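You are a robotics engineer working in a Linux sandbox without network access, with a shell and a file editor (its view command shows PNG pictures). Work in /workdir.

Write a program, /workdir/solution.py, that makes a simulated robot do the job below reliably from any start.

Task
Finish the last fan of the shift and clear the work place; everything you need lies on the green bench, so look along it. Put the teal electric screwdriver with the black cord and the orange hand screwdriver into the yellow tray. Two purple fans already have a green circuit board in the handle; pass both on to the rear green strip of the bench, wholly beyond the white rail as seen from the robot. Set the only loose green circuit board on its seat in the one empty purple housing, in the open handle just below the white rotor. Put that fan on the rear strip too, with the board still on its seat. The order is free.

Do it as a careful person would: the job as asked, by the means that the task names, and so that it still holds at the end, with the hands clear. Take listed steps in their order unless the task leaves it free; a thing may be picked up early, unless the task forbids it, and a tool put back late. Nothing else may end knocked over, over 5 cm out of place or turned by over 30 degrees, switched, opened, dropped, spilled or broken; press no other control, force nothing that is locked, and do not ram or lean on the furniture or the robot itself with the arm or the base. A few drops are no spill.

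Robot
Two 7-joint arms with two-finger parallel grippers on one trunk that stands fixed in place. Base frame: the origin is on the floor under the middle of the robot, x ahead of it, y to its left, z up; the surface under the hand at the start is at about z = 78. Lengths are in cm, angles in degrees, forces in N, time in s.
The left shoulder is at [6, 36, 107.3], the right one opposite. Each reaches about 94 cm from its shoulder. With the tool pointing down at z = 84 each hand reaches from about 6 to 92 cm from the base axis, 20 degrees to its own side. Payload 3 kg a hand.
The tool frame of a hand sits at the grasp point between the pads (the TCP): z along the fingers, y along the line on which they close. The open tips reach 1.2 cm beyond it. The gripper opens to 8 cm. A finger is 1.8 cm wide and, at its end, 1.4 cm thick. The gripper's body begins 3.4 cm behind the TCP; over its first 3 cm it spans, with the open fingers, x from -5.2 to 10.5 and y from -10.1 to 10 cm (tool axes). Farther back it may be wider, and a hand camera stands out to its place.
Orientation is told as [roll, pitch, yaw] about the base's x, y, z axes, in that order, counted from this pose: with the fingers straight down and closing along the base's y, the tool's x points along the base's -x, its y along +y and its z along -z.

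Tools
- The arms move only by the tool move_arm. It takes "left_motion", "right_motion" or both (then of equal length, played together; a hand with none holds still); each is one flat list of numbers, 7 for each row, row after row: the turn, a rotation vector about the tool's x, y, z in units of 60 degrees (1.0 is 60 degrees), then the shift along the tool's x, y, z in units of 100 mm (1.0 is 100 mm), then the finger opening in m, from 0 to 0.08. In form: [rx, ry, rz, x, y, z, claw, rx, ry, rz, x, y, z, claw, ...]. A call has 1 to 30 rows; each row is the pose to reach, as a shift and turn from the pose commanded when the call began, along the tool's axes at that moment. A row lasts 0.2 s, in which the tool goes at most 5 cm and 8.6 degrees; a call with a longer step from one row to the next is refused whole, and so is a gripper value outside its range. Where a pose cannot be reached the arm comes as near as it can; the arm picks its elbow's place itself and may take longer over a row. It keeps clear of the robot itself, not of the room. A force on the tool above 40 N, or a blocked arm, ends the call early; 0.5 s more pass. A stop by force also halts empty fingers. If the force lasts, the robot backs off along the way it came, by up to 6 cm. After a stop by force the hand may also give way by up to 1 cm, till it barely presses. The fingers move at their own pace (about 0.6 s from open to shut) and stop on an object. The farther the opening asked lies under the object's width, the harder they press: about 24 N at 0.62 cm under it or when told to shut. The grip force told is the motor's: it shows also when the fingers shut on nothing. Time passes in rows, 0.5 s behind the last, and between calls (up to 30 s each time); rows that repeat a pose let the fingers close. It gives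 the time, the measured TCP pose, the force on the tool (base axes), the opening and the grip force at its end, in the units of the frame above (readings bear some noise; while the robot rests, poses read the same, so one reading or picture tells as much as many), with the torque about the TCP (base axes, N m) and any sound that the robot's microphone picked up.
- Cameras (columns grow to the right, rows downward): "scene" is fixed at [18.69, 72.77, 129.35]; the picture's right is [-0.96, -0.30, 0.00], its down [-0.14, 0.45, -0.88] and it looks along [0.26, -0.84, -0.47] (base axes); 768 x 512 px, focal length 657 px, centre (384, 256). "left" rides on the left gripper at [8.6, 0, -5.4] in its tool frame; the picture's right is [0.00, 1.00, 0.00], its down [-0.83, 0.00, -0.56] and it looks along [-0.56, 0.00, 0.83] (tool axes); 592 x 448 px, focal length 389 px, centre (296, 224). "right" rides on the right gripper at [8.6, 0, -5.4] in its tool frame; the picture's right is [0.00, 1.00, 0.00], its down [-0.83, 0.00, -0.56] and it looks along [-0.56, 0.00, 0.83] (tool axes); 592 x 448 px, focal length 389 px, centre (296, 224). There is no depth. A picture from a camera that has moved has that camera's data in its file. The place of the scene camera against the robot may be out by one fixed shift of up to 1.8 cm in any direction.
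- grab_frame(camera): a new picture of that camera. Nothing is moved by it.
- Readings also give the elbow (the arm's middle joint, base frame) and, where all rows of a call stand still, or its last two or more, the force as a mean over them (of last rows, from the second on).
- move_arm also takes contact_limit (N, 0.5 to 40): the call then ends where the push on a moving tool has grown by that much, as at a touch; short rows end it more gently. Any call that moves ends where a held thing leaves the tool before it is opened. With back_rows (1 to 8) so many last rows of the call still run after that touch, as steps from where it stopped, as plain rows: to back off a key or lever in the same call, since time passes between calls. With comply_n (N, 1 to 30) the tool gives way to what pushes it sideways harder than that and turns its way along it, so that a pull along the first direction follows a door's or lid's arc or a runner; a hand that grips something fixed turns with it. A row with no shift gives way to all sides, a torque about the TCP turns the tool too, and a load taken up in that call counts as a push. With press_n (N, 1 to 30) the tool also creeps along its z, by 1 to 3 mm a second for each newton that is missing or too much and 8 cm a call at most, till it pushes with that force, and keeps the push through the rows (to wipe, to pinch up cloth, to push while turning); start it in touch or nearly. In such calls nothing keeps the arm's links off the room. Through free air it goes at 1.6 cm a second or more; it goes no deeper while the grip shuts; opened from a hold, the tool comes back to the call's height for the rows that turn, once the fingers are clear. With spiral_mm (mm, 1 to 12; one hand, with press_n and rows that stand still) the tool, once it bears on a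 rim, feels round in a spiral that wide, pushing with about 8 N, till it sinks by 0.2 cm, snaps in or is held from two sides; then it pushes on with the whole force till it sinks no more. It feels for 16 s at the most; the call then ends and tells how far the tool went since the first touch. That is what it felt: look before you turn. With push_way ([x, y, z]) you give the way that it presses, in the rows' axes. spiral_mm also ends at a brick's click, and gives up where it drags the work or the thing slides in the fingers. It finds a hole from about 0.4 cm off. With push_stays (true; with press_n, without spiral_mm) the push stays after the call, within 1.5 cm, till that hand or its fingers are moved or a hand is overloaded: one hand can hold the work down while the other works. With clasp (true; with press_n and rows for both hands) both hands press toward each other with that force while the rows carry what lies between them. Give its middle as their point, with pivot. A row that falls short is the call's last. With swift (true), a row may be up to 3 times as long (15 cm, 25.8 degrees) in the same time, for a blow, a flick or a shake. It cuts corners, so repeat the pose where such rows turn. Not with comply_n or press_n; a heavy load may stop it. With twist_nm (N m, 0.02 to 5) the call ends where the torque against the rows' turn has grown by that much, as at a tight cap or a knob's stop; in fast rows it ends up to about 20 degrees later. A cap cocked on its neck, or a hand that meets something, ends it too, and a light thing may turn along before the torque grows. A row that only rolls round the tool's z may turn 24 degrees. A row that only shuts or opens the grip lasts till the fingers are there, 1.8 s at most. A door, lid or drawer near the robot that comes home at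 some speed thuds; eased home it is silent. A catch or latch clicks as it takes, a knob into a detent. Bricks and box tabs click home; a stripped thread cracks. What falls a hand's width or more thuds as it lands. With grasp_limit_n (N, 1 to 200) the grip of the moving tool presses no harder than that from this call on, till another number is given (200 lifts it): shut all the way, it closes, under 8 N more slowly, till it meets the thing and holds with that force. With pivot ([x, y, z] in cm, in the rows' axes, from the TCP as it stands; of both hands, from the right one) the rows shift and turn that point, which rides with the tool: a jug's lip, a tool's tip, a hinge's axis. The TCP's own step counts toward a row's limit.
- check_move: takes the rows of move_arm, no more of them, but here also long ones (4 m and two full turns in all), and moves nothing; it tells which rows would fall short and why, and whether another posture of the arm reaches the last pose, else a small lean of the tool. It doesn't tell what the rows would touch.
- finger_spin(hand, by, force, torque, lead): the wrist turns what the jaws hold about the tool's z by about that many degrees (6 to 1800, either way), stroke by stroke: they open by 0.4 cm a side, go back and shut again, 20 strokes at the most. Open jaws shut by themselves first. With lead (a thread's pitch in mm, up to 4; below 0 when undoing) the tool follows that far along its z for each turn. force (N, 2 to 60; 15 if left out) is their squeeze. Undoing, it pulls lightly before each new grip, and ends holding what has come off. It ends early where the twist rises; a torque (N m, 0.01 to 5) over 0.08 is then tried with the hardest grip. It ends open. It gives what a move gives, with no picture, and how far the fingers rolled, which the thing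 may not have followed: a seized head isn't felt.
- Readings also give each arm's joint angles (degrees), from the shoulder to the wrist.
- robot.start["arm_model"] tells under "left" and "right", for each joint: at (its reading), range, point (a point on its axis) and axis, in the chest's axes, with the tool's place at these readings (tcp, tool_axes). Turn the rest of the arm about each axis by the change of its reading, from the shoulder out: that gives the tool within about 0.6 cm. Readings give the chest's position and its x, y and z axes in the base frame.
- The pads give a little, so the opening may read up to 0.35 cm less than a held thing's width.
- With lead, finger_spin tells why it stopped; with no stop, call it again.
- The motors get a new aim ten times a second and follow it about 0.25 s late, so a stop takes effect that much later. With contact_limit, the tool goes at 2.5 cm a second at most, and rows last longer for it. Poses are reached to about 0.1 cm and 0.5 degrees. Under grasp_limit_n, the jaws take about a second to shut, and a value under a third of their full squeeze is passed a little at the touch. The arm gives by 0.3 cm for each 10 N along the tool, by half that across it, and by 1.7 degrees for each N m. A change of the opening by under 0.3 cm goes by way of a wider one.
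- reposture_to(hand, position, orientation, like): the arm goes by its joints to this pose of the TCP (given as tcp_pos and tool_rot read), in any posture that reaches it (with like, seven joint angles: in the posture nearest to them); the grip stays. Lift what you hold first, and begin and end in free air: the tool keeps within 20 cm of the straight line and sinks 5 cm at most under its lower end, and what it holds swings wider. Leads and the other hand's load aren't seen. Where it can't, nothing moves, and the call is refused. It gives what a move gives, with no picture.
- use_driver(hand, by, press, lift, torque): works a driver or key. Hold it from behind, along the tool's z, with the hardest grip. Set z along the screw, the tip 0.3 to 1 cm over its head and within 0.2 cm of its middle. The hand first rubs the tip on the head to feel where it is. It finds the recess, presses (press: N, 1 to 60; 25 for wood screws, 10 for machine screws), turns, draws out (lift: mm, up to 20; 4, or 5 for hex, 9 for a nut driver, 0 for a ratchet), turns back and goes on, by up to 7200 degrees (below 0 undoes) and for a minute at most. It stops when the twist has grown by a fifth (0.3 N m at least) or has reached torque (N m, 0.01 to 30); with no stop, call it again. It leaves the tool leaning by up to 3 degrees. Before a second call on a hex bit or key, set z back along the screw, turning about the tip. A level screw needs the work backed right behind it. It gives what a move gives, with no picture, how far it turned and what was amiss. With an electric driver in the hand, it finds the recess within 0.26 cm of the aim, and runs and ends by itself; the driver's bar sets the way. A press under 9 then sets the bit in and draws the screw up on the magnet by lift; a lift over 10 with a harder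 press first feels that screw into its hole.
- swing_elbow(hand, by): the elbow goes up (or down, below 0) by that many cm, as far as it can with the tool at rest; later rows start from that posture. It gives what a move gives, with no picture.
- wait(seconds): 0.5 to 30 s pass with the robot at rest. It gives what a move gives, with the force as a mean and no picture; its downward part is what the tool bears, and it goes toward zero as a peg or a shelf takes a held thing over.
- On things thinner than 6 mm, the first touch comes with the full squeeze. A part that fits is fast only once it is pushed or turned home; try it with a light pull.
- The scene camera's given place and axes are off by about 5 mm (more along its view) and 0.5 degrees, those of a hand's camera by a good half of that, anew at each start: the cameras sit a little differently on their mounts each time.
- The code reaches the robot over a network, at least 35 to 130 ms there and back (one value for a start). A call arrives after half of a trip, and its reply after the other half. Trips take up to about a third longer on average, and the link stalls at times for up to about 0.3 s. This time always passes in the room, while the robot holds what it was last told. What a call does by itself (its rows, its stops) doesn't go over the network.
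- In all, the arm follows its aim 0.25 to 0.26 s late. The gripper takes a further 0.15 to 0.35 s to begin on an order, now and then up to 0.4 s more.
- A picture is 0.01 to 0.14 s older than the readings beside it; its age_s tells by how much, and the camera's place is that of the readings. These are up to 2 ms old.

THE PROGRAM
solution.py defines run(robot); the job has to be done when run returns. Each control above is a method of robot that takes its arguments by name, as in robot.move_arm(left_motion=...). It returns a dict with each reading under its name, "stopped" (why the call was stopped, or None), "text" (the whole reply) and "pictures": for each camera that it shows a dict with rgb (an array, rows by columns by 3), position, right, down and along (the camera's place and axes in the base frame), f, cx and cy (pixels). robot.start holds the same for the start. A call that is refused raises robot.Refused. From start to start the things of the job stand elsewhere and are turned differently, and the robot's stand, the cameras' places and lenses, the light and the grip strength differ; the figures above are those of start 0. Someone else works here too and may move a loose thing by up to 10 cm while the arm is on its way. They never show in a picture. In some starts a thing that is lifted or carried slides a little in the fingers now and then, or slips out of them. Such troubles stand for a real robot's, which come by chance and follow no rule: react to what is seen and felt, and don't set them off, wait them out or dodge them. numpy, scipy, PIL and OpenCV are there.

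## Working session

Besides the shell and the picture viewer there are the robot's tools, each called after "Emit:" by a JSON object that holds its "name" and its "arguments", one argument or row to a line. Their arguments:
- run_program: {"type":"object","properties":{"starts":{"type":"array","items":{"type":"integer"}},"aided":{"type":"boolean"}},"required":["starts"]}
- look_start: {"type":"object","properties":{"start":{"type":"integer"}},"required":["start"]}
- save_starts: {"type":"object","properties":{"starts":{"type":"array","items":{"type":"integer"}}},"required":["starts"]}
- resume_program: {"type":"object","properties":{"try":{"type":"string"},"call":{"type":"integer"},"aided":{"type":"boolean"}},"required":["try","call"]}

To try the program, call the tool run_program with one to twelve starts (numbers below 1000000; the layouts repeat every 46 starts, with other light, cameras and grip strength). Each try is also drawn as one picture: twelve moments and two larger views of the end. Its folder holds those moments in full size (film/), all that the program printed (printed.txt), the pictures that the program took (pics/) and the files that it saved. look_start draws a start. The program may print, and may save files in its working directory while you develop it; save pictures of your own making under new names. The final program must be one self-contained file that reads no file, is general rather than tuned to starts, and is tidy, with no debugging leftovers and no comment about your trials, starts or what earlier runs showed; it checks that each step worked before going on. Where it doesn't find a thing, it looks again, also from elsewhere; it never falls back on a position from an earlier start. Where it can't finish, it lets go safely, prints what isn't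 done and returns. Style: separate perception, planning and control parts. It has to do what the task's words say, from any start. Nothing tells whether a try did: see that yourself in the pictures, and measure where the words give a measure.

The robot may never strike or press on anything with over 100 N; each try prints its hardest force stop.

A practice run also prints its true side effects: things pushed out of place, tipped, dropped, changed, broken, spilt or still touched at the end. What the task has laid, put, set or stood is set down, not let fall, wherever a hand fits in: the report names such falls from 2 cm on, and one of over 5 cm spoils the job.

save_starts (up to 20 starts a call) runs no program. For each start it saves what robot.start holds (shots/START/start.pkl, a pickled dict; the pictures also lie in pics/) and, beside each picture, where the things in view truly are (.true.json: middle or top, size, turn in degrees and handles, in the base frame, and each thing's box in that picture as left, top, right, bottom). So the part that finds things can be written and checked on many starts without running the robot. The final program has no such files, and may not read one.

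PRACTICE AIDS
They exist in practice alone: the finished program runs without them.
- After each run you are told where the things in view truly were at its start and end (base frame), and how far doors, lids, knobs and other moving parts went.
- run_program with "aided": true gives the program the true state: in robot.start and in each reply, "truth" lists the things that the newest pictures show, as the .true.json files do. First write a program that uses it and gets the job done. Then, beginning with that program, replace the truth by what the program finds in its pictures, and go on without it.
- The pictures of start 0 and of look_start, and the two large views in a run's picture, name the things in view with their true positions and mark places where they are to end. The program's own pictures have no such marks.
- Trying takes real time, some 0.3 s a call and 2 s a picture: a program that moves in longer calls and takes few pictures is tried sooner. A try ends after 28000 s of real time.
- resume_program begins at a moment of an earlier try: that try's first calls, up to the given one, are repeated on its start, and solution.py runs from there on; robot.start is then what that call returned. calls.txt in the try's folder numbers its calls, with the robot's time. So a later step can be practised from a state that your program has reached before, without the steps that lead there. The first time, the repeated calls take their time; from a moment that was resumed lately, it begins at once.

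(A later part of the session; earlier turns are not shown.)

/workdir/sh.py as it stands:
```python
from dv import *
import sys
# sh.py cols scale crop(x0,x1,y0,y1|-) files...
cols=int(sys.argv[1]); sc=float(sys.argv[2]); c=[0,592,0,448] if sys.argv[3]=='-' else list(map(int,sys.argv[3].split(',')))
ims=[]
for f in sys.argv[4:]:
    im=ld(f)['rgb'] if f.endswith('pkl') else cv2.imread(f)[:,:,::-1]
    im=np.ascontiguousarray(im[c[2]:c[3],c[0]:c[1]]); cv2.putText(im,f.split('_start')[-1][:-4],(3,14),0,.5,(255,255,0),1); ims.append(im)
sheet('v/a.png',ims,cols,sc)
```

Emit:
{"name": "run_program", "arguments": {
  "starts": [20,21,22,23,24,25,26,27,28,29,30,31]
}}

```text
start 20: the program ran to its end; ended at 679 s after 378 calls; force stops 0; side effects: none; picture: runs/040_start20/film.png
truly, at the start (base frame, cm): electric screwdriver middle [34.7, -21.0, 79.9], turned 7.0 degrees; yellow tray middle [57.7, -34.4, 80.1], turned 178.0 degrees; hand screwdriver middle [50.6, 33.3, 79.5], turned 92.0 degrees; right finished fan housing middle [68.0, 23.7, 81.3], turned -93.0 degrees; rear bench strip top [89.0, 6.0, 78.0], turned -90.0 degrees; left finished fan housing middle [68.0, 33.0, 81.3], turned -96.0 degrees; circuit board middle [52.3, 17.4, 78.4], turned -128.0 degrees; current fan board seat top [37.5, 11.0, 80.8], turned -88.0 degrees; current fan housing middle [38.2, 11.3, 80.5], turned -88.0 degrees; screw tray middle [48.2, -9.9, 79.5], turned -100.0 degrees; narrow motor plug middle [63.4, 33.6, 81.6], turned 4.0 degrees; motor lead middle [66.5, 33.7, 82.4]; display lead middle [67.0, 31.2, 82.6]; wide display plug middle [65.3, 30.6, 81.5], turned -96.0 degrees; wide display plug middle [63.3, 23.7, 81.6], turned 57.0 degrees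; fitted circuit board middle [67.3, 32.7, 82.1], turned -96.0 degrees
truly, at the end (base frame, cm): electric screwdriver middle [56.7, -36.5, 80.6], turned 23.0 degrees; yellow tray middle [57.7, -34.3, 80.0], turned 178.0 degrees; hand screwdriver middle [63.4, -32.1, 79.8], turned -76.0 degrees; right finished fan housing middle [86.8, 22.1, 80.5], turned -89.0 degrees; rear bench strip top [89.0, 6.0, 78.0], turned -90.0 degrees; left finished fan housing middle [86.5, 34.2, 80.5], turned -90.0 degrees; circuit board middle [44.0, -0.7, 81.2], turned -64.0 degrees; current fan board seat top [44.0, -0.8, 80.8], turned -64.0 degrees; current fan housing middle [44.5, -0.2, 80.5], turned -64.0 degrees; voltage knob middle [45.8, 69.7, 84.9], turned to 0.0 degrees (shut 0.0, open 240.0); screwdriver plug middle [62.6, -66.0, 86.5], turned -90.0 degrees; screwdriver cord middle [49.4, -61.9, 79.2]; motor tester middle [45.5, 75.5, 81.0], turned -90.0 degrees; start lever middle [53.4, -35.0, 80.4], turned to -0.0 degrees (shut 0.0, open 8.0); direction switch middle [60.3, -37.5, 80.8], slid to 0.01 (shut 0.0, open 1.4); tester cord middle [59.3, 80.3, 79.0]
truly, parts that move: voltage knob turns from 0 (shut) to 240 (open) degrees: 0 at the start, 0 to 0 on the way, 0 at the end; tester switch turns from 0 (shut) to 24 (open) degrees: -0 at the start, -0 to -0 on the way, -0 at the end; current fan rotor turns from 0 (shut) to 360 (open) degrees: -0 at the start, -0.4 to 4.5 on the way, 4.5 at the end; screwdriver bit turns from 0 (shut) to 360 (open) degrees: -0 at the start, -0 to -0 on the way, -0 at the end; torque ring turns from 0 (shut) to 180 (open) degrees: 45 at the start, 45 to 45 on the way, 45 at the end; right finished fan rotor turns from 0 (shut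) to 360 (open) degrees: -0 at the start, -0.2 to -0 on the way, -0.2 at the end; left finished fan rotor turns from 0 (shut) to 360 (open) degrees: -0 at the start, -0 to 0.9 on the way, 0.9 at the end; direction switch slides from 0 (shut) to 14 (open) mm: 0 at the start, 0 to 0.4 on the way, 0.1 at the end
last fan onto the rear strip: no hand has a way to move the fan
last fan onto the rear strip: no hand has a way to move the fan
last fan onto the rear strip: no hand has a way to move the fan
last fan onto the rear strip: no hand has a way to move the fan
Not done: last fan onto the rear strip

start 21: the program ran to its end; ended at 1889 s after 1016 calls; force stops 0; side effects: none; picture: runs/040_start21/film.png
truly, at the start (base frame, cm): electric screwdriver middle [34.7, -16.0, 79.9], turned 7.0 degrees; yellow tray middle [56.2, -33.4, 80.0], turned -161.0 degrees; hand screwdriver middle [47.4, 33.0, 79.5], turned -32.0 degrees; right finished fan housing middle [68.0, 28.7, 81.3], turned -93.0 degrees; rear bench strip top [89.0, 11.0, 78.0], turned -90.0 degrees; left finished fan housing middle [68.0, 38.0, 81.3], turned -96.0 degrees; circuit board middle [57.1, 19.0, 78.4], turned 159.0 degrees; current fan board seat top [43.4, 14.2, 80.8], turned 161.0 degrees; current fan housing middle [43.5, 13.5, 80.5], turned 161.0 degrees; wide display plug middle [63.3, 28.7, 81.6], turned 57.0 degrees; display lead middle [66.3, 28.0, 82.4]; motor lead middle [67.2, 30.5, 82.6]; narrow motor plug middle [65.6, 31.5, 81.5], turned -93.0 degrees; narrow motor plug middle [63.4, 38.6, 81.6], turned 4.0 degrees; display lead middle [67.0, 36.2, 82.6]; wide display plug middle [65.3, 35.6, 81.5], turned -96.0 degrees
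truly, at the end (base frame, cm): electric screwdriver middle [55.7, -36.0, 80.7], turned 46.0 degrees; yellow tray middle [56.2, -33.4, 80.0], turned -161.0 degrees; hand screwdriver middle [60.6, -29.4, 79.8], turned -57.0 degrees; right finished fan housing middle [86.3, 26.1, 80.5], turned -89.0 degrees; rear bench strip top [89.0, 11.0, 78.0], turned -90.0 degrees; left finished fan housing middle [86.2, 38.1, 80.5], turned -90.0 degrees; circuit board middle [60.4, 21.2, 78.4], turned -137.0 degrees; current fan board seat top [37.4, 25.1, 80.8], turned 161.0 degrees; current fan housing middle [37.4, 24.4, 80.5], turned 161.0 degrees; screwdriver plug middle [62.6, -61.0, 86.5], turned -90.0 degrees; screwdriver cord middle [51.1, -57.0, 79.2]; start lever middle [52.0, -35.8, 80.4], turned to -0.0 degrees (shut 0.0, open 8.0); torque ring middle [49.0, -28.9, 79.8], turned to 45.0 degrees (shut 0.0, open 180.0)
truly, parts that move: voltage knob turns from 0 (shut) to 240 (open) degrees: 0 at the start, 0 to 0 on the way, 0 at the end; current fan rotor turns from 0 (shut) to 360 (open) degrees: 0 at the start, -1.5 to 0.3 on the way, -1.5 at the end; screwdriver bit turns from 0 (shut) to 360 (open) degrees: -0 at the start, -0 to -0 on the way, -0 at the end; right finished fan rotor turns from 0 (shut) to 360 (open) degrees: -0 at the start, -0.2 to -0 on the way, -0.2 at the end; direction switch slides from 0 (shut) to 14 (open) mm: 0 at the start, 0 to 0 on the way, 0 at the end; start lever turns from 0 (shut) to 8 (open) degrees: -0 at the start, -0 to -0 on the way, -0 at the end; torque ring turns from 0 (shut) to 180 (open) degrees: 45 at the start, 45 to 45 on the way, 45 at the end; left finished fan rotor turns from 0 (shut) to 360 (open) degrees: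 0.4 at the start, 0.4 to 0.4 on the way, 0.4 at the end
board onto its seat: the held thing left the fingers
board onto its seat: the held thing left the fingers
board onto its seat: the views of the board do not agree
board onto its seat: the circuit board cannot be carried there
board onto its seat: the circuit board cannot be carried there
last fan onto the rear strip: its board is not seated
board onto its seat: the circuit board cannot be carried there
board onto its seat: the circuit board cannot be carried there
board onto its seat: the circuit board cannot be carried there
board onto its seat: the circuit board cannot be carried there
board onto its seat: the circuit board cannot be carried there
board onto its seat: the circuit board cannot be carried there
board onto its seat: the circuit board cannot be carried there
last fan onto the rear strip: its board is not seated
board onto its seat: the circuit board cannot be carried there
board onto its seat: the circuit board cannot be carried there
board onto its seat: the circuit board cannot be carried there
board onto its seat: the circuit board cannot be carried there
board onto its seat: the circuit board cannot be carried there
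board onto its seat: the circuit board cannot be carried there
board onto its seat: the circuit board cannot be carried there
last fan onto the rear strip: its board is not seated
board onto its seat: the circuit board cannot be carried there
board onto its seat: the circuit board cannot be carried there
board onto its seat: the circuit board cannot be carried there
board onto its seat: the circuit board cannot be carried there
board onto its seat: the circuit board cannot be carried there
board onto its seat: the circuit board cannot be carried there
board onto its seat: the circuit board cannot be carried there
last fan onto the rear strip: its board is not seated
Not done: board onto its seat; last fan onto the rear strip

start 22: the program ran to its end; ended at 833 s after 395 calls; force stops 0; side effects: none; picture: runs/040_start22/film.png
truly, at the start (base frame, cm): electric screwdriver middle [29.7, -26.0, 79.9], turned 7.0 degrees; yellow tray middle [50.8, -39.7, 80.0], turned -91.0 degrees; hand screwdriver middle [30.2, 18.4, 79.5], turned 101.0 degrees; right finished fan housing middle [63.0, 18.7, 81.3], turned -93.0 degrees; rear bench strip top [84.0, 1.0, 78.0], turned -90.0 degrees; left finished fan housing middle [63.0, 28.0, 81.3], turned -96.0 degrees; circuit board middle [55.7, -0.4, 78.4], turned 94.0 degrees; current fan board seat top [44.9, 11.5, 80.8], turned -180.0 degrees; current fan housing middle [45.2, 10.8, 80.5], turned -180.0 degrees; motor lead middle [62.2, 20.5, 82.6]; display lead middle [62.0, 26.2, 82.6]; display lead middle [61.3, 18.0, 82.4]; motor lead middle [61.5, 28.7, 82.4]; wide display plug middle [58.3, 18.7, 81.6], turned 57.0 degrees; narrow motor plug middle [60.6, 21.5, 81.5], turned -93.0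 degrees; wide display plug middle [60.3, 25.6, 81.5], turned -96.0 degrees
truly, at the end (base frame, cm): electric screwdriver middle [52.4, -38.4, 80.1], turned 65.0 degrees; yellow tray middle [51.1, -40.1, 80.0], turned -90.0 degrees; hand screwdriver middle [48.3, -45.2, 79.7], turned -16.0 degrees; right finished fan housing middle [82.0, 16.2, 80.5], turned -90.0 degrees; rear bench strip top [84.0, 1.0, 78.0], turned -90.0 degrees; left finished fan housing middle [81.6, 27.9, 80.5], turned -91.0 degrees; circuit board middle [76.8, 2.7, 81.2], turned 180.0 degrees; current fan board seat top [76.7, 2.8, 80.8], turned 180.0 degrees; current fan housing middle [77.0, 2.1, 80.5], turned 180.0 degrees; screwdriver plug middle [57.6, -71.0, 86.5], turned -90.0 degrees; screwdriver cord middle [43.4, -55.3, 79.6]; start lever middle [48.9, -39.5, 80.1], turned to -0.0 degrees (shut 0.0, open 8.0); torque ring middle [43.7, -34.0, 80.1], turned to 45.0 degrees (shut 0.0, open 180.0); screwdriver bit middle [41.0, -32.7, 80.1], turned to -0.0 degrees (shut 0.0, open 360.0); direction switch middle [55.7, -36.7, 80.1], slid to 0.0 (shut 0.0, open 1.4)
truly, parts that move: voltage knob turns from 0 (shut) to 240 (open) degrees: 0 at the start, 0 to 0 on the way, 0 at the end; tester switch turns from 0 (shut) to 24 (open) degrees: -0 at the start, -0 to -0 on the way, -0 at the end; current fan rotor turns from 0 (shut) to 360 (open) degrees: 0 at the start, -0.4 to 0.9 on the way, 0.8 at the end; left finished fan rotor turns from 0 (shut) to 360 (open) degrees: -0 at the start, -0 to 0.2 on the way, 0.2 at the end; right finished fan rotor turns from 0 (shut) to 360 (open) degrees: -0 at the start, -0 to -0 on the way, -0 at the end; start lever turns from 0 (shut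) to 8 (open) degrees: -0 at the start, -0 to -0 on the way, -0 at the end; direction switch slides from 0 (shut) to 14 (open) mm: 0 at the start, 0 to 0 on the way, 0 at the end; screwdriver bit turns from 0 (shut) to 360 (open) degrees: -0 at the start, -0 to -0 on the way, -0 at the end
board onto its seat: the fingers met 0.0 cm instead of 0.9 cm
hand screwdriver into the tray: the right arm fell short
All done.

start 23: the program ran to its end; ended at 594 s after 281 calls; force stops 0; side effects: none; picture: runs/040_start23/film.png
truly, at the start (base frame, cm): electric screwdriver middle [34.7, -16.0, 79.9], turned 7.0 degrees; yellow tray middle [56.2, -34.1, 80.0], turned -162.0 degrees; hand screwdriver middle [47.7, 32.9, 79.5], turned 159.0 degrees; right finished fan housing middle [68.0, 28.7, 81.3], turned -93.0 degrees; rear bench strip top [89.0, 11.0, 78.0], turned -90.0 degrees; left finished fan housing middle [68.0, 38.0, 81.3], turned -96.0 degrees; circuit board middle [60.7, 10.8, 78.4], turned 52.0 degrees; current fan board seat top [37.5, 12.4, 80.8], turned -8.0 degrees; current fan housing middle [37.3, 13.1, 80.5], turned -8.0 degrees; narrow motor plug middle [63.4, 38.6, 81.6], turned 4.0 degrees; motor lead middle [66.5, 38.7, 82.4]; display lead middle [67.0, 36.2, 82.6]; screw tray middle [48.2, -4.9, 79.5], turned -100.0 degrees; wide display plug middle [65.3, 35.6, 81.5], turned -96.0 degrees; fitted circuit board middle [67.3, 37.7, 82.1], turned -96.0 degrees; wide display plug middle [63.3, 28.7, 81.6], turned 57.0 degrees
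truly, at the end (base frame, cm): electric screwdriver middle [55.9, -36.6, 80.6], turned 44.0 degrees; yellow tray middle [56.2, -34.1, 80.0], turned -162.0 degrees; hand screwdriver middle [60.8, -30.2, 79.8], turned -57.0 degrees; right finished fan housing middle [86.5, 26.0, 80.5], turned -90.0 degrees; rear bench strip top [89.0, 11.0, 78.0], turned -90.0 degrees; left finished fan housing middle [86.3, 38.0, 80.5], turned -90.0 degrees; circuit board middle [82.1, -8.6, 81.2], turned 1.0 degrees; current fan board seat top [82.2, -8.7, 80.8], turned 1.0 degrees; current fan housing middle [81.8, -8.0, 80.5], turned 1.0 degrees; voltage knob middle [45.8, 74.7, 84.9], turned to 0.0 degrees (shut 0.0, open 240.0); screwdriver plug middle [62.6, -61.0, 86.5], turned -90.0 degrees; screwdriver cord middle [50.8, -57.3, 79.2]; motor tester middle [45.5, 80.5, 81.0], turned -90.0 degrees; start lever middle [52.3, -36.3, 80.4], turned to -0.0 degrees (shut 0.0, open 8.0); direction switch middle [59.6, -36.2, 80.8], slid to 0.0 (shut 0.0, open 1.4); torque ring middle [49.4, -29.4, 79.8], turned to 45.0 degrees (shut 0.0, open 180.0)
truly, parts that move: current fan rotor turns from 0 (shut) to 360 (open) degrees: 0 at the start, 0 to 1.6 on the way, 0.8 at the end; voltage knob turns from 0 (shut) to 240 (open) degrees: 0 at the start, 0 to 0 on the way, 0 at the end; screwdriver bit turns from 0 (shut) to 360 (open) degrees: -0 at the start, -0 to -0 on the way, -0 at the end; torque ring turns from 0 (shut) to 180 (open) degrees: 45 at the start, 45 to 45 on the way, 45 at the end; right finished fan rotor turns from 0 (shut) to 360 (open) degrees: -0 at the start, -0.2 to -0 on the way, -0.2 at the end; left finished fan rotor turns from 0 (shut) to 360 (open)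 degrees: -0 at the start, -0 to 0.2 on the way, 0.2 at the end; direction switch slides from 0 (shut) to 14 (open) mm: 0 at the start, 0 to 0 on the way, 0 at the end; start lever turns from 0 (shut) to 8 (open) degrees: -0 at the start, -0 to -0 on the way, -0 at the end
All done.

start 24: the program ran to its end; ended at 808 s after 382 calls; force stops 0; side effects: none; picture: runs/040_start24/film.png
truly, at the start (base frame, cm): electric screwdriver middle [29.7, -26.0, 79.9], turned 7.0 degrees; yellow tray middle [50.8, -39.7, 80.0], turned -91.0 degrees; hand screwdriver middle [37.7, 16.7, 79.5], turned -26.0 degrees; right finished fan housing middle [63.0, 18.7, 81.3], turned -93.0 degrees; rear bench strip top [84.0, 1.0, 78.0], turned -90.0 degrees; left finished fan housing middle [63.0, 28.0, 81.3], turned -96.0 degrees; circuit board middle [57.0, 8.8, 78.4], turned -114.0 degrees; current fan board seat top [37.1, -0.3, 80.8], turned -89.0 degrees; current fan housing middle [37.8, 0.0, 80.5], turned -89.0 degrees; display lead middle [62.0, 26.2, 82.6]; left finished fan rotor middle [67.8, 27.5, 82.8], turned to -0.0 degrees (shut 0.0, open 360.0); motor lead middle [61.5, 28.7, 82.4]; fitted circuit board middle [62.3, 27.7, 82.1], turned -96.0 degrees; motor lead middle [62.2, 20.5, 82.6]; wide display plug middle [60.3, 25.6, 81.5], turned -96.0 degrees; narrow motor plug middle [58.4, 28.6, 81.6], turned 4.0 degrees
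truly, at the end (base frame, cm): electric screwdriver middle [52.9, -39.6, 80.5], turned 64.0 degrees; yellow tray middle [50.8, -41.2, 80.0], turned -89.0 degrees; hand screwdriver middle [48.1, -46.3, 79.8], turned -14.0 degrees; right finished fan housing middle [81.4, 16.2, 80.5], turned -89.0 degrees; rear bench strip top [84.0, 1.0, 78.0], turned -90.0 degrees; left finished fan housing middle [81.3, 28.0, 80.5], turned -90.0 degrees; circuit board middle [80.8, -0.2, 81.2], turned -90.0 degrees; current fan board seat top [80.8, -0.3, 80.8], turned -90.0 degrees; current fan housing middle [81.5, 0.0, 80.5], turned -90.0 degrees; voltage knob middle [40.8, 64.7, 84.9], turned to 0.0 degrees (shut 0.0, open 240.0); tester switch middle [34.7, 64.7, 83.9], turned to -0.0 degrees (shut 0.0, open 24.0); screwdriver plug middle [57.6, -71.0, 86.5], turned -90.0 degrees; screwdriver cord middle [44.1, -57.4, 79.5]; motor tester middle [40.5, 70.5, 81.0], turned -90.0 degrees; start lever middle [49.4, -40.4, 81.4], turned to -0.0 degrees (shut 0.0, open 8.0); torque ring middle [44.2, -35.0, 80.3], turned to 44.2 degrees (shut 0.0, open 180.0)
truly, parts that move: left finished fan rotor turns from 0 (shut) to 360 (open) degrees: -0 at the start, -0.1 to -0 on the way, -0.1 at the end; voltage knob turns from 0 (shut) to 240 (open) degrees: 0 at the start, 0 to 0 on the way, 0 at the end; tester switch turns from 0 (shut) to 24 (open) degrees: -0 at the start, -0 to -0 on the way, -0 at the end; current fan rotor turns from 0 (shut) to 360 (open) degrees: 0 at the start, 0 to 2.2 on the way, 1.8 at the end; right finished fan rotor turns from 0 (shut) to 360 (open) degrees: -0 at the start, -0.3 to -0 on the way, -0.3 at the end; direction switch slides from 0 (shut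) to 14 (open) mm: 0 at the start, 0 to 5.5 on the way, 5.5 at the end; screwdriver bit turns from 0 (shut) to 360 (open) degrees: -0 at the start, -0 to -0 on the way, -0 at the end; torque ring turns from 0 (shut) to 180 (open) degrees: 45 at the start, 44.2 to 45 on the way, 44.2 at the end
hand screwdriver into the tray: the held thing left the fingers
electric screwdriver into the tray: the held thing left the fingers
electric screwdriver into the tray: stopped in row 14 (right hand): the force on the tool changed by as much as was asked; the commanded pose now lies on the row's line, as far along as the tool got
electric screwdriver into the tray: stopped in row 2 (right hand): the force on the tool changed by as much as was asked; the commanded pose now lies on the row's line, as far along as the tool got
electric screwdriver into the tray: the electric screwdriver is no longer where it was
All done.

start 25: the program ran to its end; ended at 517 s after 183 calls; force stops 7, the hardest at 53 N; side effects: none; picture: runs/040_start25/film.png
truly, at the start (base frame, cm): electric screwdriver middle [90.2, 25.9, 79.9], turned -173.0 degrees; yellow tray middle [65.5, 44.5, 80.0], turned 179.0 degrees; hand screwdriver middle [78.0, -19.4, 79.5], turned -8.0 degrees; right finished fan housing middle [57.0, -18.7, 81.3], turned 87.0 degrees; rear bench strip top [36.0, -1.0, 78.0], turned 90.0 degrees; left finished fan housing middle [57.0, -28.0, 81.3], turned 84.0 degrees; circuit board middle [71.9, -11.2, 78.4], turned -61.0 degrees; current fan board seat top [89.0, 3.2, 80.8], turned 82.0 degrees; current fan housing middle [88.3, 2.9, 80.5], turned 82.0 degrees; motor lead middle [58.6, -28.7, 82.4]; display lead middle [58.0, -26.3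, 82.6]; left finished fan rotor middle [52.2, -27.5, 82.8], turned to -0.0 degrees (shut 0.0, open 360.0); fitted circuit board middle [57.7, -27.8, 82.1], turned 84.0 degrees; narrow motor plug middle [61.6, -28.6, 81.6], turned -176.0 degrees; wide display plug middle [59.7, -25.7, 81.5], turned 84.0 degrees; motor lead middle [57.8, -20.5, 82.6]
truly, at the end (base frame, cm): electric screwdriver middle [90.2, 25.9, 79.9], turned -173.0 degrees; yellow tray middle [65.5, 44.5, 80.0], turned 179.0 degrees; hand screwdriver middle [78.0, -19.4, 79.5], turned -8.0 degrees; right finished fan housing middle [57.0, -18.7, 81.3], turned 87.0 degrees; rear bench strip top [36.0, -1.0, 78.0], turned 90.0 degrees; left finished fan housing middle [57.0, -28.0, 81.3], turned 84.0 degrees; circuit board middle [71.9, -11.2, 78.4], turned -61.0 degrees; current fan board seat top [89.0, 3.2, 80.8], turned 82.0 degrees; current fan housing middle [88.3, 2.9, 80.5], turned 82.0 degrees; screwdriver plug middle [62.4, 71.0, 86.5], turned 90.0 degrees; left finished fan rotor middle [52.2, -27.5, 82.8], turned to -0.0 degrees (shut 0.0, open 360.0); tester cord middle [65.8, -75.3, 79.0]; motor lead middle [58.6, -28.7, 82.4]
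truly, parts that move: left finished fan rotor turns from 0 (shut) to 360 (open) degrees: -0 at the start, -0 to -0 on the way, -0 at the end; current fan rotor turns from 0 (shut) to 360 (open) degrees: 0 at the start, 0 to 0 on the way, 0 at the end; torque ring turns from 0 (shut) to 180 (open) degrees: 45 at the start, 45 to 45 on the way, 45 at the end; start lever turns from 0 (shut) to 8 (open) degrees: -0 at the start, -0 to -0 on the way, -0 at the end; direction switch slides from 0 (shut) to 14 (open) mm: 0 at the start, 0 to 0 on the way, 0 at the end; right finished fan rotor turns from 0 (shut) to 360 (open) degrees: -0 at the start, -0 to -0 on the way, -0 at the end
survey of the bench, and with it the whole job: stopped in row 4 (left hand): the force on the tool passed its limit at 40 N (the readings are from after the stop); the commanded pose is now the measured one
survey of the bench, and with it the whole job: stopped in row 9 (left hand): the force on the tool passed its limit at 40 N (the readings are from after the stop); the commanded pose is now the measured one
survey of the bench, and with it the whole job: stopped in row 10 (left hand): the force on the tool passed its limit at 40 N (the readings are from after the stop); the commanded pose is now the measured one
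survey of the bench, and with it the whole job: stopped in row 4 (left hand): the force on the tool passed its limit at 40 N (the readings are from after the stop); the commanded pose is now the measured one
survey of the bench, and with it the whole job: stopped in row 5 (left hand): the force on the tool passed its limit at 53 N (the readings are from after the stop); the commanded pose is now the measured one
survey of the bench, and with it the whole job: stopped in row 10 (left hand): the force on the tool passed its limit at 40 N (the readings are from after the stop); the commanded pose is now the measured one
survey of the bench, and with it the whole job: stopped in row 5 (left hand): the force on the tool passed its limit at 48 N (the readings are from after the stop); the commanded pose is now the measured one
Not done: survey of the bench, and with it the whole job

start 26: the program ran to its end; ended at 690 s after 333 calls; force stops 0; side effects: none; picture: runs/040_start26/film.png
truly, at the start (base frame, cm): electric screwdriver middle [29.8, -25.9, 79.9], turned 7.0 degrees; yellow tray middle [50.8, -39.6, 80.0], turned -91.0 degrees; hand screwdriver middle [29.1, 26.8, 79.5], turned -97.0 degrees; right finished fan housing middle [63.0, 18.7, 81.3], turned -93.0 degrees; rear bench strip top [84.0, 1.0, 78.0], turned -90.0 degrees; left finished fan housing middle [63.0, 28.0, 81.3], turned -96.0 degrees; circuit board middle [53.7, -4.3, 78.4], turned -71.0 degrees; current fan board seat top [43.0, 8.7, 80.8], turned 45.0 degrees; current fan housing middle [42.3, 9.0, 80.5], turned 45.0 degrees; motor lead middle [61.4, 28.7, 82.4]; narrow motor plug middle [58.4, 28.6, 81.6], turned 4.0 degrees; display lead middle [62.0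, 26.3, 82.6]; fitted circuit board middle [62.3, 27.8, 82.1], turned -96.0 degrees; wide display plug middle [60.3, 25.7, 81.5], turned -96.0 degrees; left finished fan rotor middle [67.8, 27.5, 82.8], turned to -0.0 degrees (shut 0.0, open 360.0); motor lead middle [62.2, 20.5, 82.6]
truly, at the end (base frame, cm): electric screwdriver middle [52.5, -38.6, 80.1], turned 64.0 degrees; yellow tray middle [51.0, -39.9, 80.0], turned -90.0 degrees; hand screwdriver middle [48.1, -44.7, 79.8], turned -17.0 degrees; right finished fan housing middle [81.5, 16.0, 80.5], turned -89.0 degrees; rear bench strip top [84.0, 1.0, 78.0], turned -90.0 degrees; left finished fan housing middle [81.4, 28.0, 80.5], turned -90.0 degrees; circuit board middle [79.5, -8.7, 81.2], turned 30.0 degrees; current fan board seat top [79.5, -8.7, 80.8], turned 30.0 degrees; current fan housing middle [78.9, -8.3, 80.5], turned 30.0 degrees; voltage knob middle [40.8, 64.7, 84.9], turned to 0.0 degrees (shut 0.0, open 240.0); tester switch middle [34.7, 64.7, 83.9], turned to -0.0 degrees (shut 0.0, open 24.0); screwdriver plug middle [57.6, -71.0, 86.5], turned -90.0 degrees; screwdriver cord middle [43.3, -55.1, 79.6]; motor tester middle [40.5, 70.5, 81.0], turned -90.0 degrees; start lever middle [49.0, -39.6, 80.1], turned to -0.0 degrees (shut 0.0, open 8.0); tester cord middle [54.2, 75.3, 79.0]
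truly, parts that move: left finished fan rotor turns from 0 (shut) to 360 (open) degrees: -0 at the start, -0 to 0.2 on the way, 0.2 at the end; voltage knob turns from 0 (shut) to 240 (open) degrees: 0 at the start, 0 to 0 on the way, 0 at the end; tester switch turns from 0 (shut) to 24 (open) degrees: -0 at the start, -0 to -0 on the way, -0 at the end; current fan rotor turns from 0 (shut) to 360 (open) degrees: 0 at the start, 0 to 0.8 on the way, 0.6 at the end; right finished fan rotor turns from 0 (shut) to 360 (open) degrees: -0 at the start, -0.2 to -0 on the way, -0.2 at the end; direction switch slides from 0 (shut) to 14 (open) mm: 0 at the start, 0 to 0.2 on the way, 0 at the end; screwdriver bit turns from 0 (shut) to 360 (open) degrees: -0 at the start, -0 to -0 on the way, -0 at the end; torque ring turns from 0 (shut) to 180 (open) degrees: 45 at the start, 45 to 45 on the way, 45 at the end
board onto its seat: the held thing left the fingers
last fan onto the rear strip: the held thing left the fingers
All done.

start 27: the program ran to its end; ended at 661 s after 364 calls; force stops 0; side effects: none; picture: runs/040_start27/film.png
truly, at the start (base frame, cm): electric screwdriver middle [34.7, -21.0, 79.9], turned 7.0 degrees; yellow tray middle [55.8, -34.7, 80.0], turned -91.0 degrees; hand screwdriver middle [53.0, 27.8, 79.5], turned -89.0 degrees; right finished fan housing middle [68.0, 23.7, 81.3], turned -93.0 degrees; rear bench strip top [89.0, 6.0, 78.0], turned -90.0 degrees; left finished fan housing middle [68.0, 33.0, 81.3], turned -96.0 degrees; circuit board middle [54.4, 5.6, 78.4], turned -78.0 degrees; current fan board seat top [43.3, 7.9, 80.8], turned 10.0 degrees; current fan housing middle [42.9,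 8.5, 80.5], turned 10.0 degrees; current fan rotor middle [42.1, 13.3, 82.0], turned to 0.0 degrees (shut 0.0, open 360.0); wide display plug middle [63.3, 23.7, 81.6], turned 57.0 degrees; display lead middle [44.2, 7.1, 81.6]; display lead middle [66.3, 23.0, 82.4]; motor lead middle [41.8, 6.8, 81.6]; motor lead middle [67.2, 25.5, 82.6]; narrow motor plug middle [65.6, 26.5, 81.5], turned -93.0 degrees
truly, at the end (base frame, cm): electric screwdriver middle [57.5, -33.8, 80.2], turned 63.0 degrees; yellow tray middle [55.8, -34.7, 80.0], turned -91.0 degrees; hand screwdriver middle [52.8, -39.6, 79.7], turned -16.0 degrees; right finished fan housing middle [86.5, 20.0, 80.5], turned -90.0 degrees; rear bench strip top [89.0, 6.0, 78.0], turned -90.0 degrees; left finished fan housing middle [86.5, 31.9, 80.5], turned -90.0 degrees; circuit board middle [81.8, -8.9, 81.2], turned -1.0 degrees; current fan board seat top [81.9, -8.9, 80.8], turned 0.0 degrees; current fan housing middle [81.6, -8.2, 80.5], turned 0.0 degrees; voltage knob middle [45.8, 69.7, 84.9], turned to 0.0 degrees (shut 0.0, open 240.0); tester switch middle [39.7, 69.7, 83.9], turned to -0.0 degrees (shut 0.0, open 24.0); screwdriver plug middle [62.6, -66.0, 86.5], turned -90.0 degrees; screwdriver cord middle [54.9, -58.7, 79.4]; motor tester middle [45.5, 75.5, 81.0], turned -90.0 degrees; start lever middle [54.0, -34.7, 80.2], turned to -0.0 degrees (shut 0.0, open 8.0); torque ring middle [49.0, -29.0, 80.1], turned to 44.9 degrees (shut 0.0, open 180.0)
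truly, parts that move: current fan rotor turns from 0 (shut) to 360 (open) degrees: 0 at the start, 0 to 1.6 on the way, 1 at the end; voltage knob turns from 0 (shut) to 240 (open) degrees: 0 at the start, 0 to 0 on the way, 0 at the end; tester switch turns from 0 (shut) to 24 (open) degrees: -0 at the start, -0 to -0 on the way, -0 at the end; screwdriver bit turns from 0 (shut) to 360 (open) degrees: -0 at the start, -0 to -0 on the way, 0 at the end; torque ring turns from 0 (shut) to 180 (open) degrees: 45 at the start, 44.9 to 45 on the way, 44.9 at the end; right finished fan rotor turns from 0 (shut) to 360 (open) degrees: -0 at the start, -0.2 to -0 on the way, -0.2 at the end; direction switch slides from 0 (shut) to 14 (open) mm: 0 at the start, 0 to 1.5 on the way, 0.2 at the end; start lever turns from 0 (shut) to 8 (open) degrees: -0 at the start, -0 to -0 on the way, -0 at the end
hand screwdriver into the tray: the held thing left the fingers
electric screwdriver into the tray: the held thing left the fingers
All done.

start 28: the program ran to its end; ended at 600 s after 330 calls; force stops 0; side effects: none; picture: runs/040_start28/film.png
truly, at the start (base frame, cm): electric screwdriver middle [34.7, -16.0, 79.9], turned 7.0 degrees; yellow tray middle [55.8, -29.7, 80.0], turned -91.0 degrees; hand screwdriver middle [39.5, 30.3, 79.5], turned 155.0 degrees; right finished fan housing middle [68.0, 28.7, 81.3], turned -93.0 degrees; rear bench strip top [89.0, 11.0, 78.0], turned -90.0 degrees; left finished fan housing middle [68.0, 38.0, 81.3], turned -96.0 degrees; circuit board middle [59.6, 6.1, 78.4], turned -162.0 degrees; current fan board seat top [39.9, 18.7, 80.8], turned 85.0 degrees; current fan housing middle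 [39.2, 18.5, 80.5], turned 85.0 degrees; screw tray middle [48.2, -4.9, 79.5], turned -100.0 degrees; display lead middle [40.9, 19.3, 81.6]; wide display plug middle [43.9, 18.8, 80.8], turned 170.0 degrees; motor lead middle [40.6, 16.9, 81.6]; current fan rotor middle [34.4, 18.9, 82.0], turned to -0.0 degrees (shut 0.0, open 360.0); narrow motor plug middle [43.7, 17.0, 80.8], turned -161.0 degrees; wide display plug middle [63.3, 28.7, 81.6], turned 57.0 degrees
truly, at the end (base frame, cm): electric screwdriver middle [57.5, -28.6, 80.1], turned 64.0 degrees; yellow tray middle [55.8, -29.7, 80.0], turned -91.0 degrees; hand screwdriver middle [53.2, -34.5, 79.8], turned -16.0 degrees; right finished fan housing middle [86.4, 25.9, 80.5], turned -90.0 degrees; left finished fan housing middle [86.3, 38.0, 80.5], turned -90.0 degrees; circuit board middle [81.2, 12.9, 81.2], turned 180.0 degrees; current fan board seat top [81.2, 12.9, 80.8], turned 180.0 degrees; current fan housing middle [81.5, 12.3, 80.5], turned 180.0 degrees; screwdriver plug middle [62.6, -61.0, 86.5], turned -90.0 degrees; screwdriver cord middle [54.9, -53.5, 79.4]; start lever middle [54.0, -29.6, 80.1], turned to -0.0 degrees (shut 0.0, open 8.0)
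truly, parts that move: current fan rotor turns from 0 (shut) to 360 (open) degrees: -0 at the start, -3.6 to 5.4 on the way, 5.2 at the end; right finished fan rotor turns from 0 (shut) to 360 (open) degrees: -0 at the start, -0 to -0 on the way, -0 at the end; direction switch slides from 0 (shut) to 14 (open) mm: 0 at the start, 0 to 0 on the way, 0 at the end; start lever turns from 0 (shut) to 8 (open) degrees: -0 at the start, -0 to -0 on the way, -0 at the end; torque ring turns from 0 (shut) to 180 (open) degrees: 45 at the start, 45 to 45 on the way, 45 at the end; screwdriver bit turns from 0 (shut) to 360 (open) degrees: -0 at the start, -0 to -0 on the way, 0 at the end; left finished fan rotor turns from 0 (shut) to 360 (open) degrees: -0 at the start, -0.2 to -0 on the way, -0.2 at the end
All done.

start 29: the program ran to its end; ended at 649 s after 346 calls; force stops 0; side effects: none; picture: runs/040_start29/film.png
truly, at the start (base frame, cm): electric screwdriver middle [34.7, -21.0, 79.9], turned 7.0 degrees; yellow tray middle [55.8, -34.7, 80.0], turned -91.0 degrees; hand screwdriver middle [53.7, 38.1, 79.5], turned 99.0 degrees; right finished fan housing middle [68.0, 23.7, 81.3], turned -93.0 degrees; rear bench strip top [89.0, 6.0, 78.0], turned -90.0 degrees; left finished fan housing middle [68.0, 33.0, 81.3], turned -96.0 degrees; circuit board middle [53.4, 14.6, 78.4], turned -163.0 degrees; current fan board seat top [39.7, 7.0, 80.8], turned 99.0 degrees; current fan housing middle [39.1, 6.6, 80.5], turned 99.0 degrees; narrow motor plug middle [63.4, 33.6, 81.6], turned 4.0 degrees; motor lead middle [66.5, 33.7, 82.4]; display lead middle [67.0, 31.2, 82.6]; wide display plug middle [65.3, 30.6, 81.5], turned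 -96.0 degrees; fitted circuit board middle [67.3, 32.7, 82.1], turned -96.0 degrees; motor lead middle [67.2, 25.5, 82.6]; wide display plug middle [63.3, 23.7, 81.6], turned 57.0 degrees
truly, at the end (base frame, cm): electric screwdriver middle [57.3, -33.4, 80.1], turned 64.0 degrees; yellow tray middle [55.8, -34.7, 80.0], turned -91.0 degrees; hand screwdriver middle [53.0, -39.9, 79.8], turned -16.0 degrees; right finished fan housing middle [86.7, 22.0, 80.5], turned -90.0 degrees; left finished fan housing middle [86.8, 34.0, 80.5], turned -90.0 degrees; circuit board middle [81.6, 8.7, 81.2], turned 180.0 degrees; current fan board seat top [81.6, 8.7, 80.8], turned 180.0 degrees; current fan housing middle [81.9, 8.1, 80.5], turned 180.0 degrees; screwdriver plug middle [62.6, -66.0, 86.5], turned -90.0 degrees; screwdriver cord middle [55.1, -58.4, 79.4]; start lever middle [53.7, -34.4, 80.1], turned to -0.0 degrees (shut 0.0, open 8.0); torque ring middle [48.7, -28.7, 80.1], turned to 45.0 degrees (shut 0.0, open 180.0); screwdriver bit middle [46.0, -27.4, 80.1], turned to -0.0 degrees (shut 0.0, open 360.0)
truly, parts that move: voltage knob turns from 0 (shut) to 240 (open) degrees: 0 at the start, 0 to 0 on the way, 0 at the end; tester switch turns from 0 (shut) to 24 (open) degrees: -0 at the start, -0 to -0 on the way, -0 at the end; current fan rotor turns from 0 (shut) to 360 (open) degrees: -0 at the start, -0 to 2.5 on the way, 2.4 at the end; screwdriver bit turns from 0 (shut) to 360 (open) degrees: -0 at the start, -0 to -0 on the way, -0 at the end; right finished fan rotor turns from 0 (shut) to 360 (open) degrees: -0 at the start, -0 to -0 on the way, -0 at the end; start lever turns from 0 (shut) to 8 (open) degrees: -0 at the start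, -0 to -0 on the way, -0 at the end; direction switch slides from 0 (shut) to 14 (open) mm: 0 at the start, 0 to 0.2 on the way, 0.1 at the end; torque ring turns from 0 (shut) to 180 (open) degrees: 45 at the start, 45 to 45 on the way, 45 at the end
All done.

start 30: the program ran to its end; ended at 680 s after 314 calls; force stops 0; side effects: none; picture: runs/040_start30/film.png
truly, at the start (base frame, cm): electric screwdriver middle [34.7, -21.0, 79.9], turned 7.0 degrees; yellow tray middle [59.2, -37.5, 80.0], turned -173.0 degrees; hand screwdriver middle [45.3, 29.8, 79.5], turned -162.0 degrees; right finished fan housing middle [68.0, 23.7, 81.3], turned -93.0 degrees; rear bench strip top [89.0, 6.0, 78.0], turned -90.0 degrees; left finished fan housing middle [68.0, 33.0, 81.3], turned -96.0 degrees; circuit board middle [58.1, 11.0, 78.4], turned -88.0 degrees; current fan board seat top [46.0, 12.6, 80.8], turned -91.0 degrees; current fan housing middle [46.7, 12.9, 80.5], turned -91.0 degrees; motor lead middle [45.2, 14.3, 81.6]; current fan rotor middle [51.5, 12.8, 82.0], turned to 0.0 degrees (shut 0.0, open 360.0); display lead middle [45.0, 11.9, 81.6]; narrow motor plug middle [42.1, 14.0, 80.8], turned 26.0 degrees; wide display plug middle [42.0, 12.2, 80.8], turned -6.0 degrees; wide display plug middle [63.3, 23.7, 81.6], turned 57.0 degrees; display lead middle [66.3, 23.0, 82.4]
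truly, at the end (base frame, cm): electric screwdriver middle [58.3, -39.7, 80.6], turned 32.0 degrees; yellow tray middle [59.2, -37.5, 80.0], turned -173.0 degrees; hand screwdriver middle [64.1, -33.8, 79.8], turned -68.0 degrees; right finished fan housing middle [86.3, 20.1, 80.5], turned -89.0 degrees; rear bench strip top [89.0, 6.0, 78.0], turned -90.0 degrees; left finished fan housing middle [86.4, 32.1, 80.5], turned -89.0 degrees; circuit board middle [85.8, -14.1, 81.2], turned -89.0 degrees; current fan board seat top [85.8, -14.2, 80.8], turned -89.0 degrees; current fan housing middle [86.5, -13.8, 80.5], turned -89.0 degrees; screwdriver plug middle [62.6, -66.0, 86.5], turned -90.0 degrees; screwdriver cord middle [50.9, -62.4, 79.3]; start lever middle [54.8, -38.6, 80.4], turned to -0.0 degrees (shut 0.0, open 8.0); direction switch middle [62.1, -40.0, 80.8], slid to 0.02 (shut 0.0, open 1.4); torque ring middle [53.5, -31.2, 79.8], turned to 45.0 degrees (shut 0.0, open 180.0); screwdriver bit middle [51.9, -28.7, 79.5], turned to -0.0 degrees (shut 0.0, open 360.0)
truly, parts that move: current fan rotor turns from 0 (shut) to 360 (open) degrees: 0 at the start, -1.4 to 0 on the way, -1.3 at the end; voltage knob turns from 0 (shut) to 240 (open) degrees: 0 at the start, 0 to 0 on the way, 0 at the end; tester switch turns from 0 (shut) to 24 (open) degrees: -0 at the start, -0 to -0 on the way, -0 at the end; screwdriver bit turns from 0 (shut) to 360 (open) degrees: -0 at the start, -0 to -0 on the way, -0 at the end; right finished fan rotor turns from 0 (shut) to 360 (open) degrees: -0 at the start, -0.3 to -0 on the way, -0.3 at the end; direction switch slides from 0 (shut) to 14 (open) mm: 0 at the start, 0 to 0.7 on the way, 0.2 at the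 end; start lever turns from 0 (shut) to 8 (open) degrees: -0 at the start, -0 to -0 on the way, -0 at the end; torque ring turns from 0 (shut) to 180 (open) degrees: 45 at the start, 45 to 45 on the way, 45 at the end
All done.

start 31: the program ran to its end; ended at 785 s after 421 calls; force stops 0; side effects: none; picture: runs/040_start31/film.png
truly, at the start (base frame, cm): electric screwdriver middle [29.8, -15.9, 79.9], turned 7.0 degrees; yellow tray middle [50.8, -29.6, 80.0], turned -91.0 degrees; hand screwdriver middle [31.1, 30.9, 79.5], turned 133.0 degrees; right finished fan housing middle [63.0, 28.7, 81.3], turned -93.0 degrees; rear bench strip top [84.0, 11.0, 78.0], turned -90.0 degrees; left finished fan housing middle [63.0, 38.0, 81.3], turned -96.0 degrees; circuit board middle [55.8, 19.1, 78.4], turned -50.0 degrees; current fan board seat top [35.2, 11.3, 80.8], turned 75.0 degrees; current fan housing middle [34.5, 11.2, 80.5], turned 75.0 degrees; motor lead middle [62.2, 30.5, 82.6]; display lead middle [62.0, 36.3, 82.6]; wide display plug middle [58.3, 28.7, 81.6], turned 57.0 degrees; display lead middle [61.3, 28.0, 82.4]; motor lead middle [61.4, 38.7, 82.4]; narrow motor plug middle [58.4, 38.6, 81.6], turned 4.0 degrees; narrow motor plug middle [60.6, 31.5, 81.5], turned -93.0 degrees
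truly, at the end (base frame, cm): electric screwdriver middle [52.4, -28.6, 80.1], turned 64.0 degrees; yellow tray middle [50.8, -29.6, 80.0], turned -91.0 degrees; hand screwdriver middle [48.0, -34.6, 79.8], turned -16.0 degrees; right finished fan housing middle [81.3, 26.0, 80.5], turned -90.0 degrees; rear bench strip top [84.0, 11.0, 78.0], turned -90.0 degrees; left finished fan housing middle [81.6, 38.0, 80.5], turned -90.0 degrees; circuit board middle [79.6, -8.3, 81.2], turned 30.0 degrees; current fan board seat top [79.7, -8.3, 80.8], turned 31.0 degrees; current fan housing middle [79.1, -7.9, 80.5], turned 31.0 degrees; screwdriver plug middle [57.6, -61.0, 86.5], turned -90.0 degrees; voltage knob middle [40.8, 74.7, 84.9], turned to 0.0 degrees (shut 0.0, open 240.0); screwdriver cord middle [49.9, -53.5, 79.4]; motor tester middle [40.5, 80.5, 81.0], turned -90.0 degrees; start lever middle [48.9, -29.6, 80.1], turned to -0.0 degrees (shut 0.0, open 8.0); tester cord middle [54.2, 85.3, 79.0]
truly, parts that move: current fan rotor turns from 0 (shut) to 360 (open) degrees: 0 at the start, 0 to 10.3 on the way, 10.3 at the end; right finished fan rotor turns from 0 (shut) to 360 (open) degrees: -0 at the start, -0 to 0.2 on the way, -0 at the end; left finished fan rotor turns from 0 (shut) to 360 (open) degrees: -0 at the start, -0.2 to -0 on the way, -0.2 at the end; voltage knob turns from 0 (shut) to 240 (open) degrees: 0 at the start, 0 to 0 on the way, 0 at the end; direction switch slides from 0 (shut) to 14 (open) mm: 0 at the start, 0 to 0.3 on the way, 0 at the end; torque ring turns from 0 (shut) to 180 (open) degrees: 45 at the start, 44.9 to 45 on the way, 44.9 at the end; start lever turns from 0 (shut) to 8 (open) degrees: -0 at the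 start, -0 to -0 on the way, -0 at the end; screwdriver bit turns from 0 (shut) to 360 (open) degrees: -0 at the start, -0 to -0 on the way, -0 at the end
second finished fan onto the rear strip: the held thing left the fingers
board onto its seat: the views of the board do not agree
All done.
```

Emit:
{"name": "look_start", "arguments": {
  "start": 25
}}

```text
clock: 0.0
left_tcp_pos: [49.51, 19.43, 112.37]
left_tool_rot: [0.0, 0.0, 0.0]
left_wrist_force: [-0.4, 0.1, 0.4]
left_ft_torque: [-0.01, 0.04, 0.0]
left_gripper_width: 7.98
left_grip_force: 0.1
left_joint angles: [11.8, -16.4, 8.3, 128.4, 2.5, 67.9, 18.8]
left_elbow: [4.77, 35.15, 140.02]
right_tcp_pos: [56.71, -30.14, 107.95]
right_tool_rot: [0.0, 0.0, 0.0]
right_wrist_force: [-0.1, -0.2, -1.0]
right_ft_torque: [0.01, 0.02, 0.03]
right_gripper_width: 8.03
right_grip_force: 0.1
right_joint angles: [3.2, -6.7, 3.3, 125.1, 0.4, 61.6, 6.3]
right_elbow: [10.29, -35.26, 139.8]
chest position: [0.01, 0.01, 107.31]
chest axes: [[1.0, 0.0, 0.0], [0.0, 1.0, 0.0], [0.0, 0.0, 1.0]]
pictures: runs/041_start25/pics/000_scene.png, runs/041_start25/pics/000_right.png, runs/041_start25/pics/000_left.png
```

View /workdir/runs/040_start25/film.png

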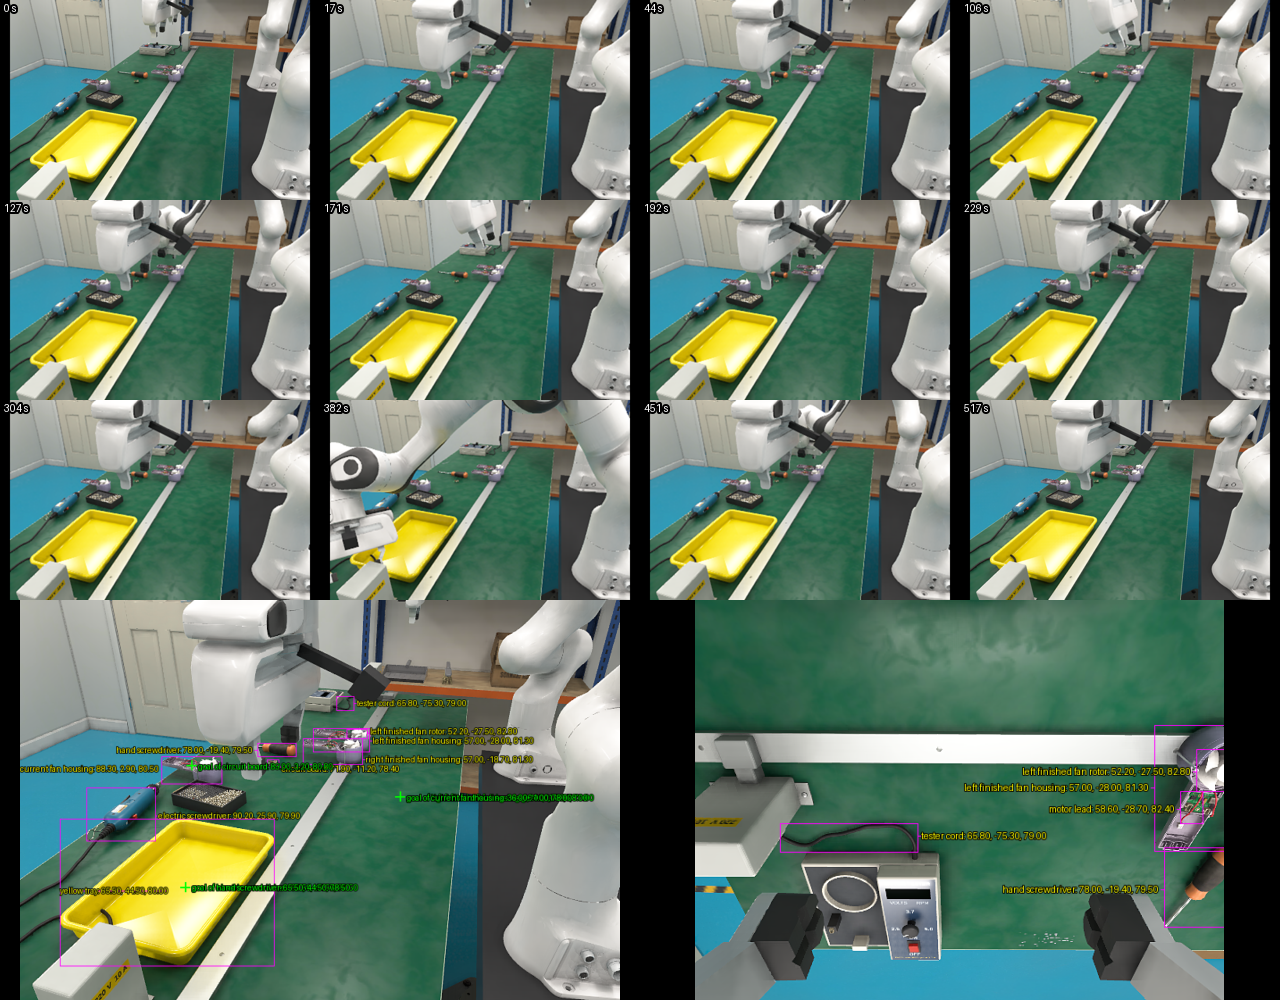

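```bash
cd /workdir; cut -c1-200 runs/040_start25/log.txt | head -24; python sh.py 3 0.75 - runs/040_start25/v{1,2,3,4,5,6}.pkl; cp v/a.png v/b.png; python sh.py 3 0.75 - runs/040_start25/v{7,8,9,10,11,12}.pkl
```

```text
   0 > pursue  survey of the bench, and with it the whole job 
  72    confirm v7 fan fit0.98(56.93 -27.89 78.80|83.9 0.0 0.0) moved 0.9
  72    emptiness v7 (56.93 -27.89 78.80|83.9 0.0 0.0) => -0.21
  75    confirm v8 fan fit0.98(56.91 -18.61 78.80|86.9 0.0 0.0) moved 0.9
  75    emptiness v8 (56.91 -18.61 78.80|86.9 0.0 0.0) => 0.00
  83    STOP left (54.30 63.97 89.91|1.2 33.7 1.3) F 12 
  97    fit_leaning_fan [v9] (51.60 69.00 78.00|-2.5 0.0 0.0) => fit0.27(52.40 70.58 79.68|-0.2 -1.6 6.4)
 109    fit_leaning_fan [v9] (52.30 69.63 78.00|0.0 0.0 0.0) => fit0.27(52.52 70.58 77.83|-0.1 -3.6 -0.9)
 109    confirm v9 fan fit0.25(52.30 69.63 78.80|0.0 0.0 0.0) moved 5.0
 147    fit_leaning_fan [v11] (61.69 70.50 78.00|7.0 0.0 0.0) => fit0.13(60.26 70.25 78.32|3.4 6.2 4.3)
 159    fit_leaning_fan [v11] (61.38 70.29 78.00|1.4 0.0 0.0) => fit0.14(61.23 70.89 79.36|-0.2 -1.9 -6.3)
 159    confirm v11 fan fit0.10(61.38 70.29 78.00|1.4 0.0 0.0) moved 1.4
 181    STOP left (62.77 69.43 89.97|-22.4 34.1 -1.8) F 6 stopped in row 4 (left hand): the force on the tool passed its limit at 40 N (the readings are from after the 
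 181    TROUBLE Touched stopped in row 4 (left hand): the force on the tool passed its limit at 40 N (the readings are from after the stop); the commanded pose is n (62.77 69.43 89.97|-22.4 34.1 -1.8)
 181    release at (62.77 69.43 89.97|-22.4 34.1 -1.8) w 8.0 F 5.6
 223    confirm v18 fan fit0.96(56.88 -27.88 78.80|83.9 0.0 0.0) moved 0.1
 223    emptiness v18 (56.88 -27.88 78.80|83.9 0.0 0.0) => -0.10
 226    confirm v19 fan fit0.96(56.92 -18.62 78.80|86.9 0.0 0.0) moved 0.0
 227    emptiness v19 (56.92 -18.62 78.80|86.9 0.0 0.0) => -0.04
 234    STOP left (54.40 63.87 90.04|1.0 33.3 1.8) F 14 
 247    fit_leaning_fan [v20] (51.60 58.80 78.00|0.0 0.0 0.0) => fit0.22(52.11 59.30 79.39|0.0 4.6 -0.5)
 262    fit_leaning_fan [v20] (52.41 58.79 78.00|0.1 0.0 0.0) => fit0.22(52.09 59.31 79.42|0.0 5.0 -0.5)
 262    confirm v20 fan fit0.13(52.41 58.79 78.00|0.1 0.0 0.0) moved 6.6
 286    STOP left (57.01 80.64 92.96|-1.4 34.1 -0.8) F 4 stopped in row 9 (left hand): the force on the tool passed its limit at 40 N (the readings are from after the 
```

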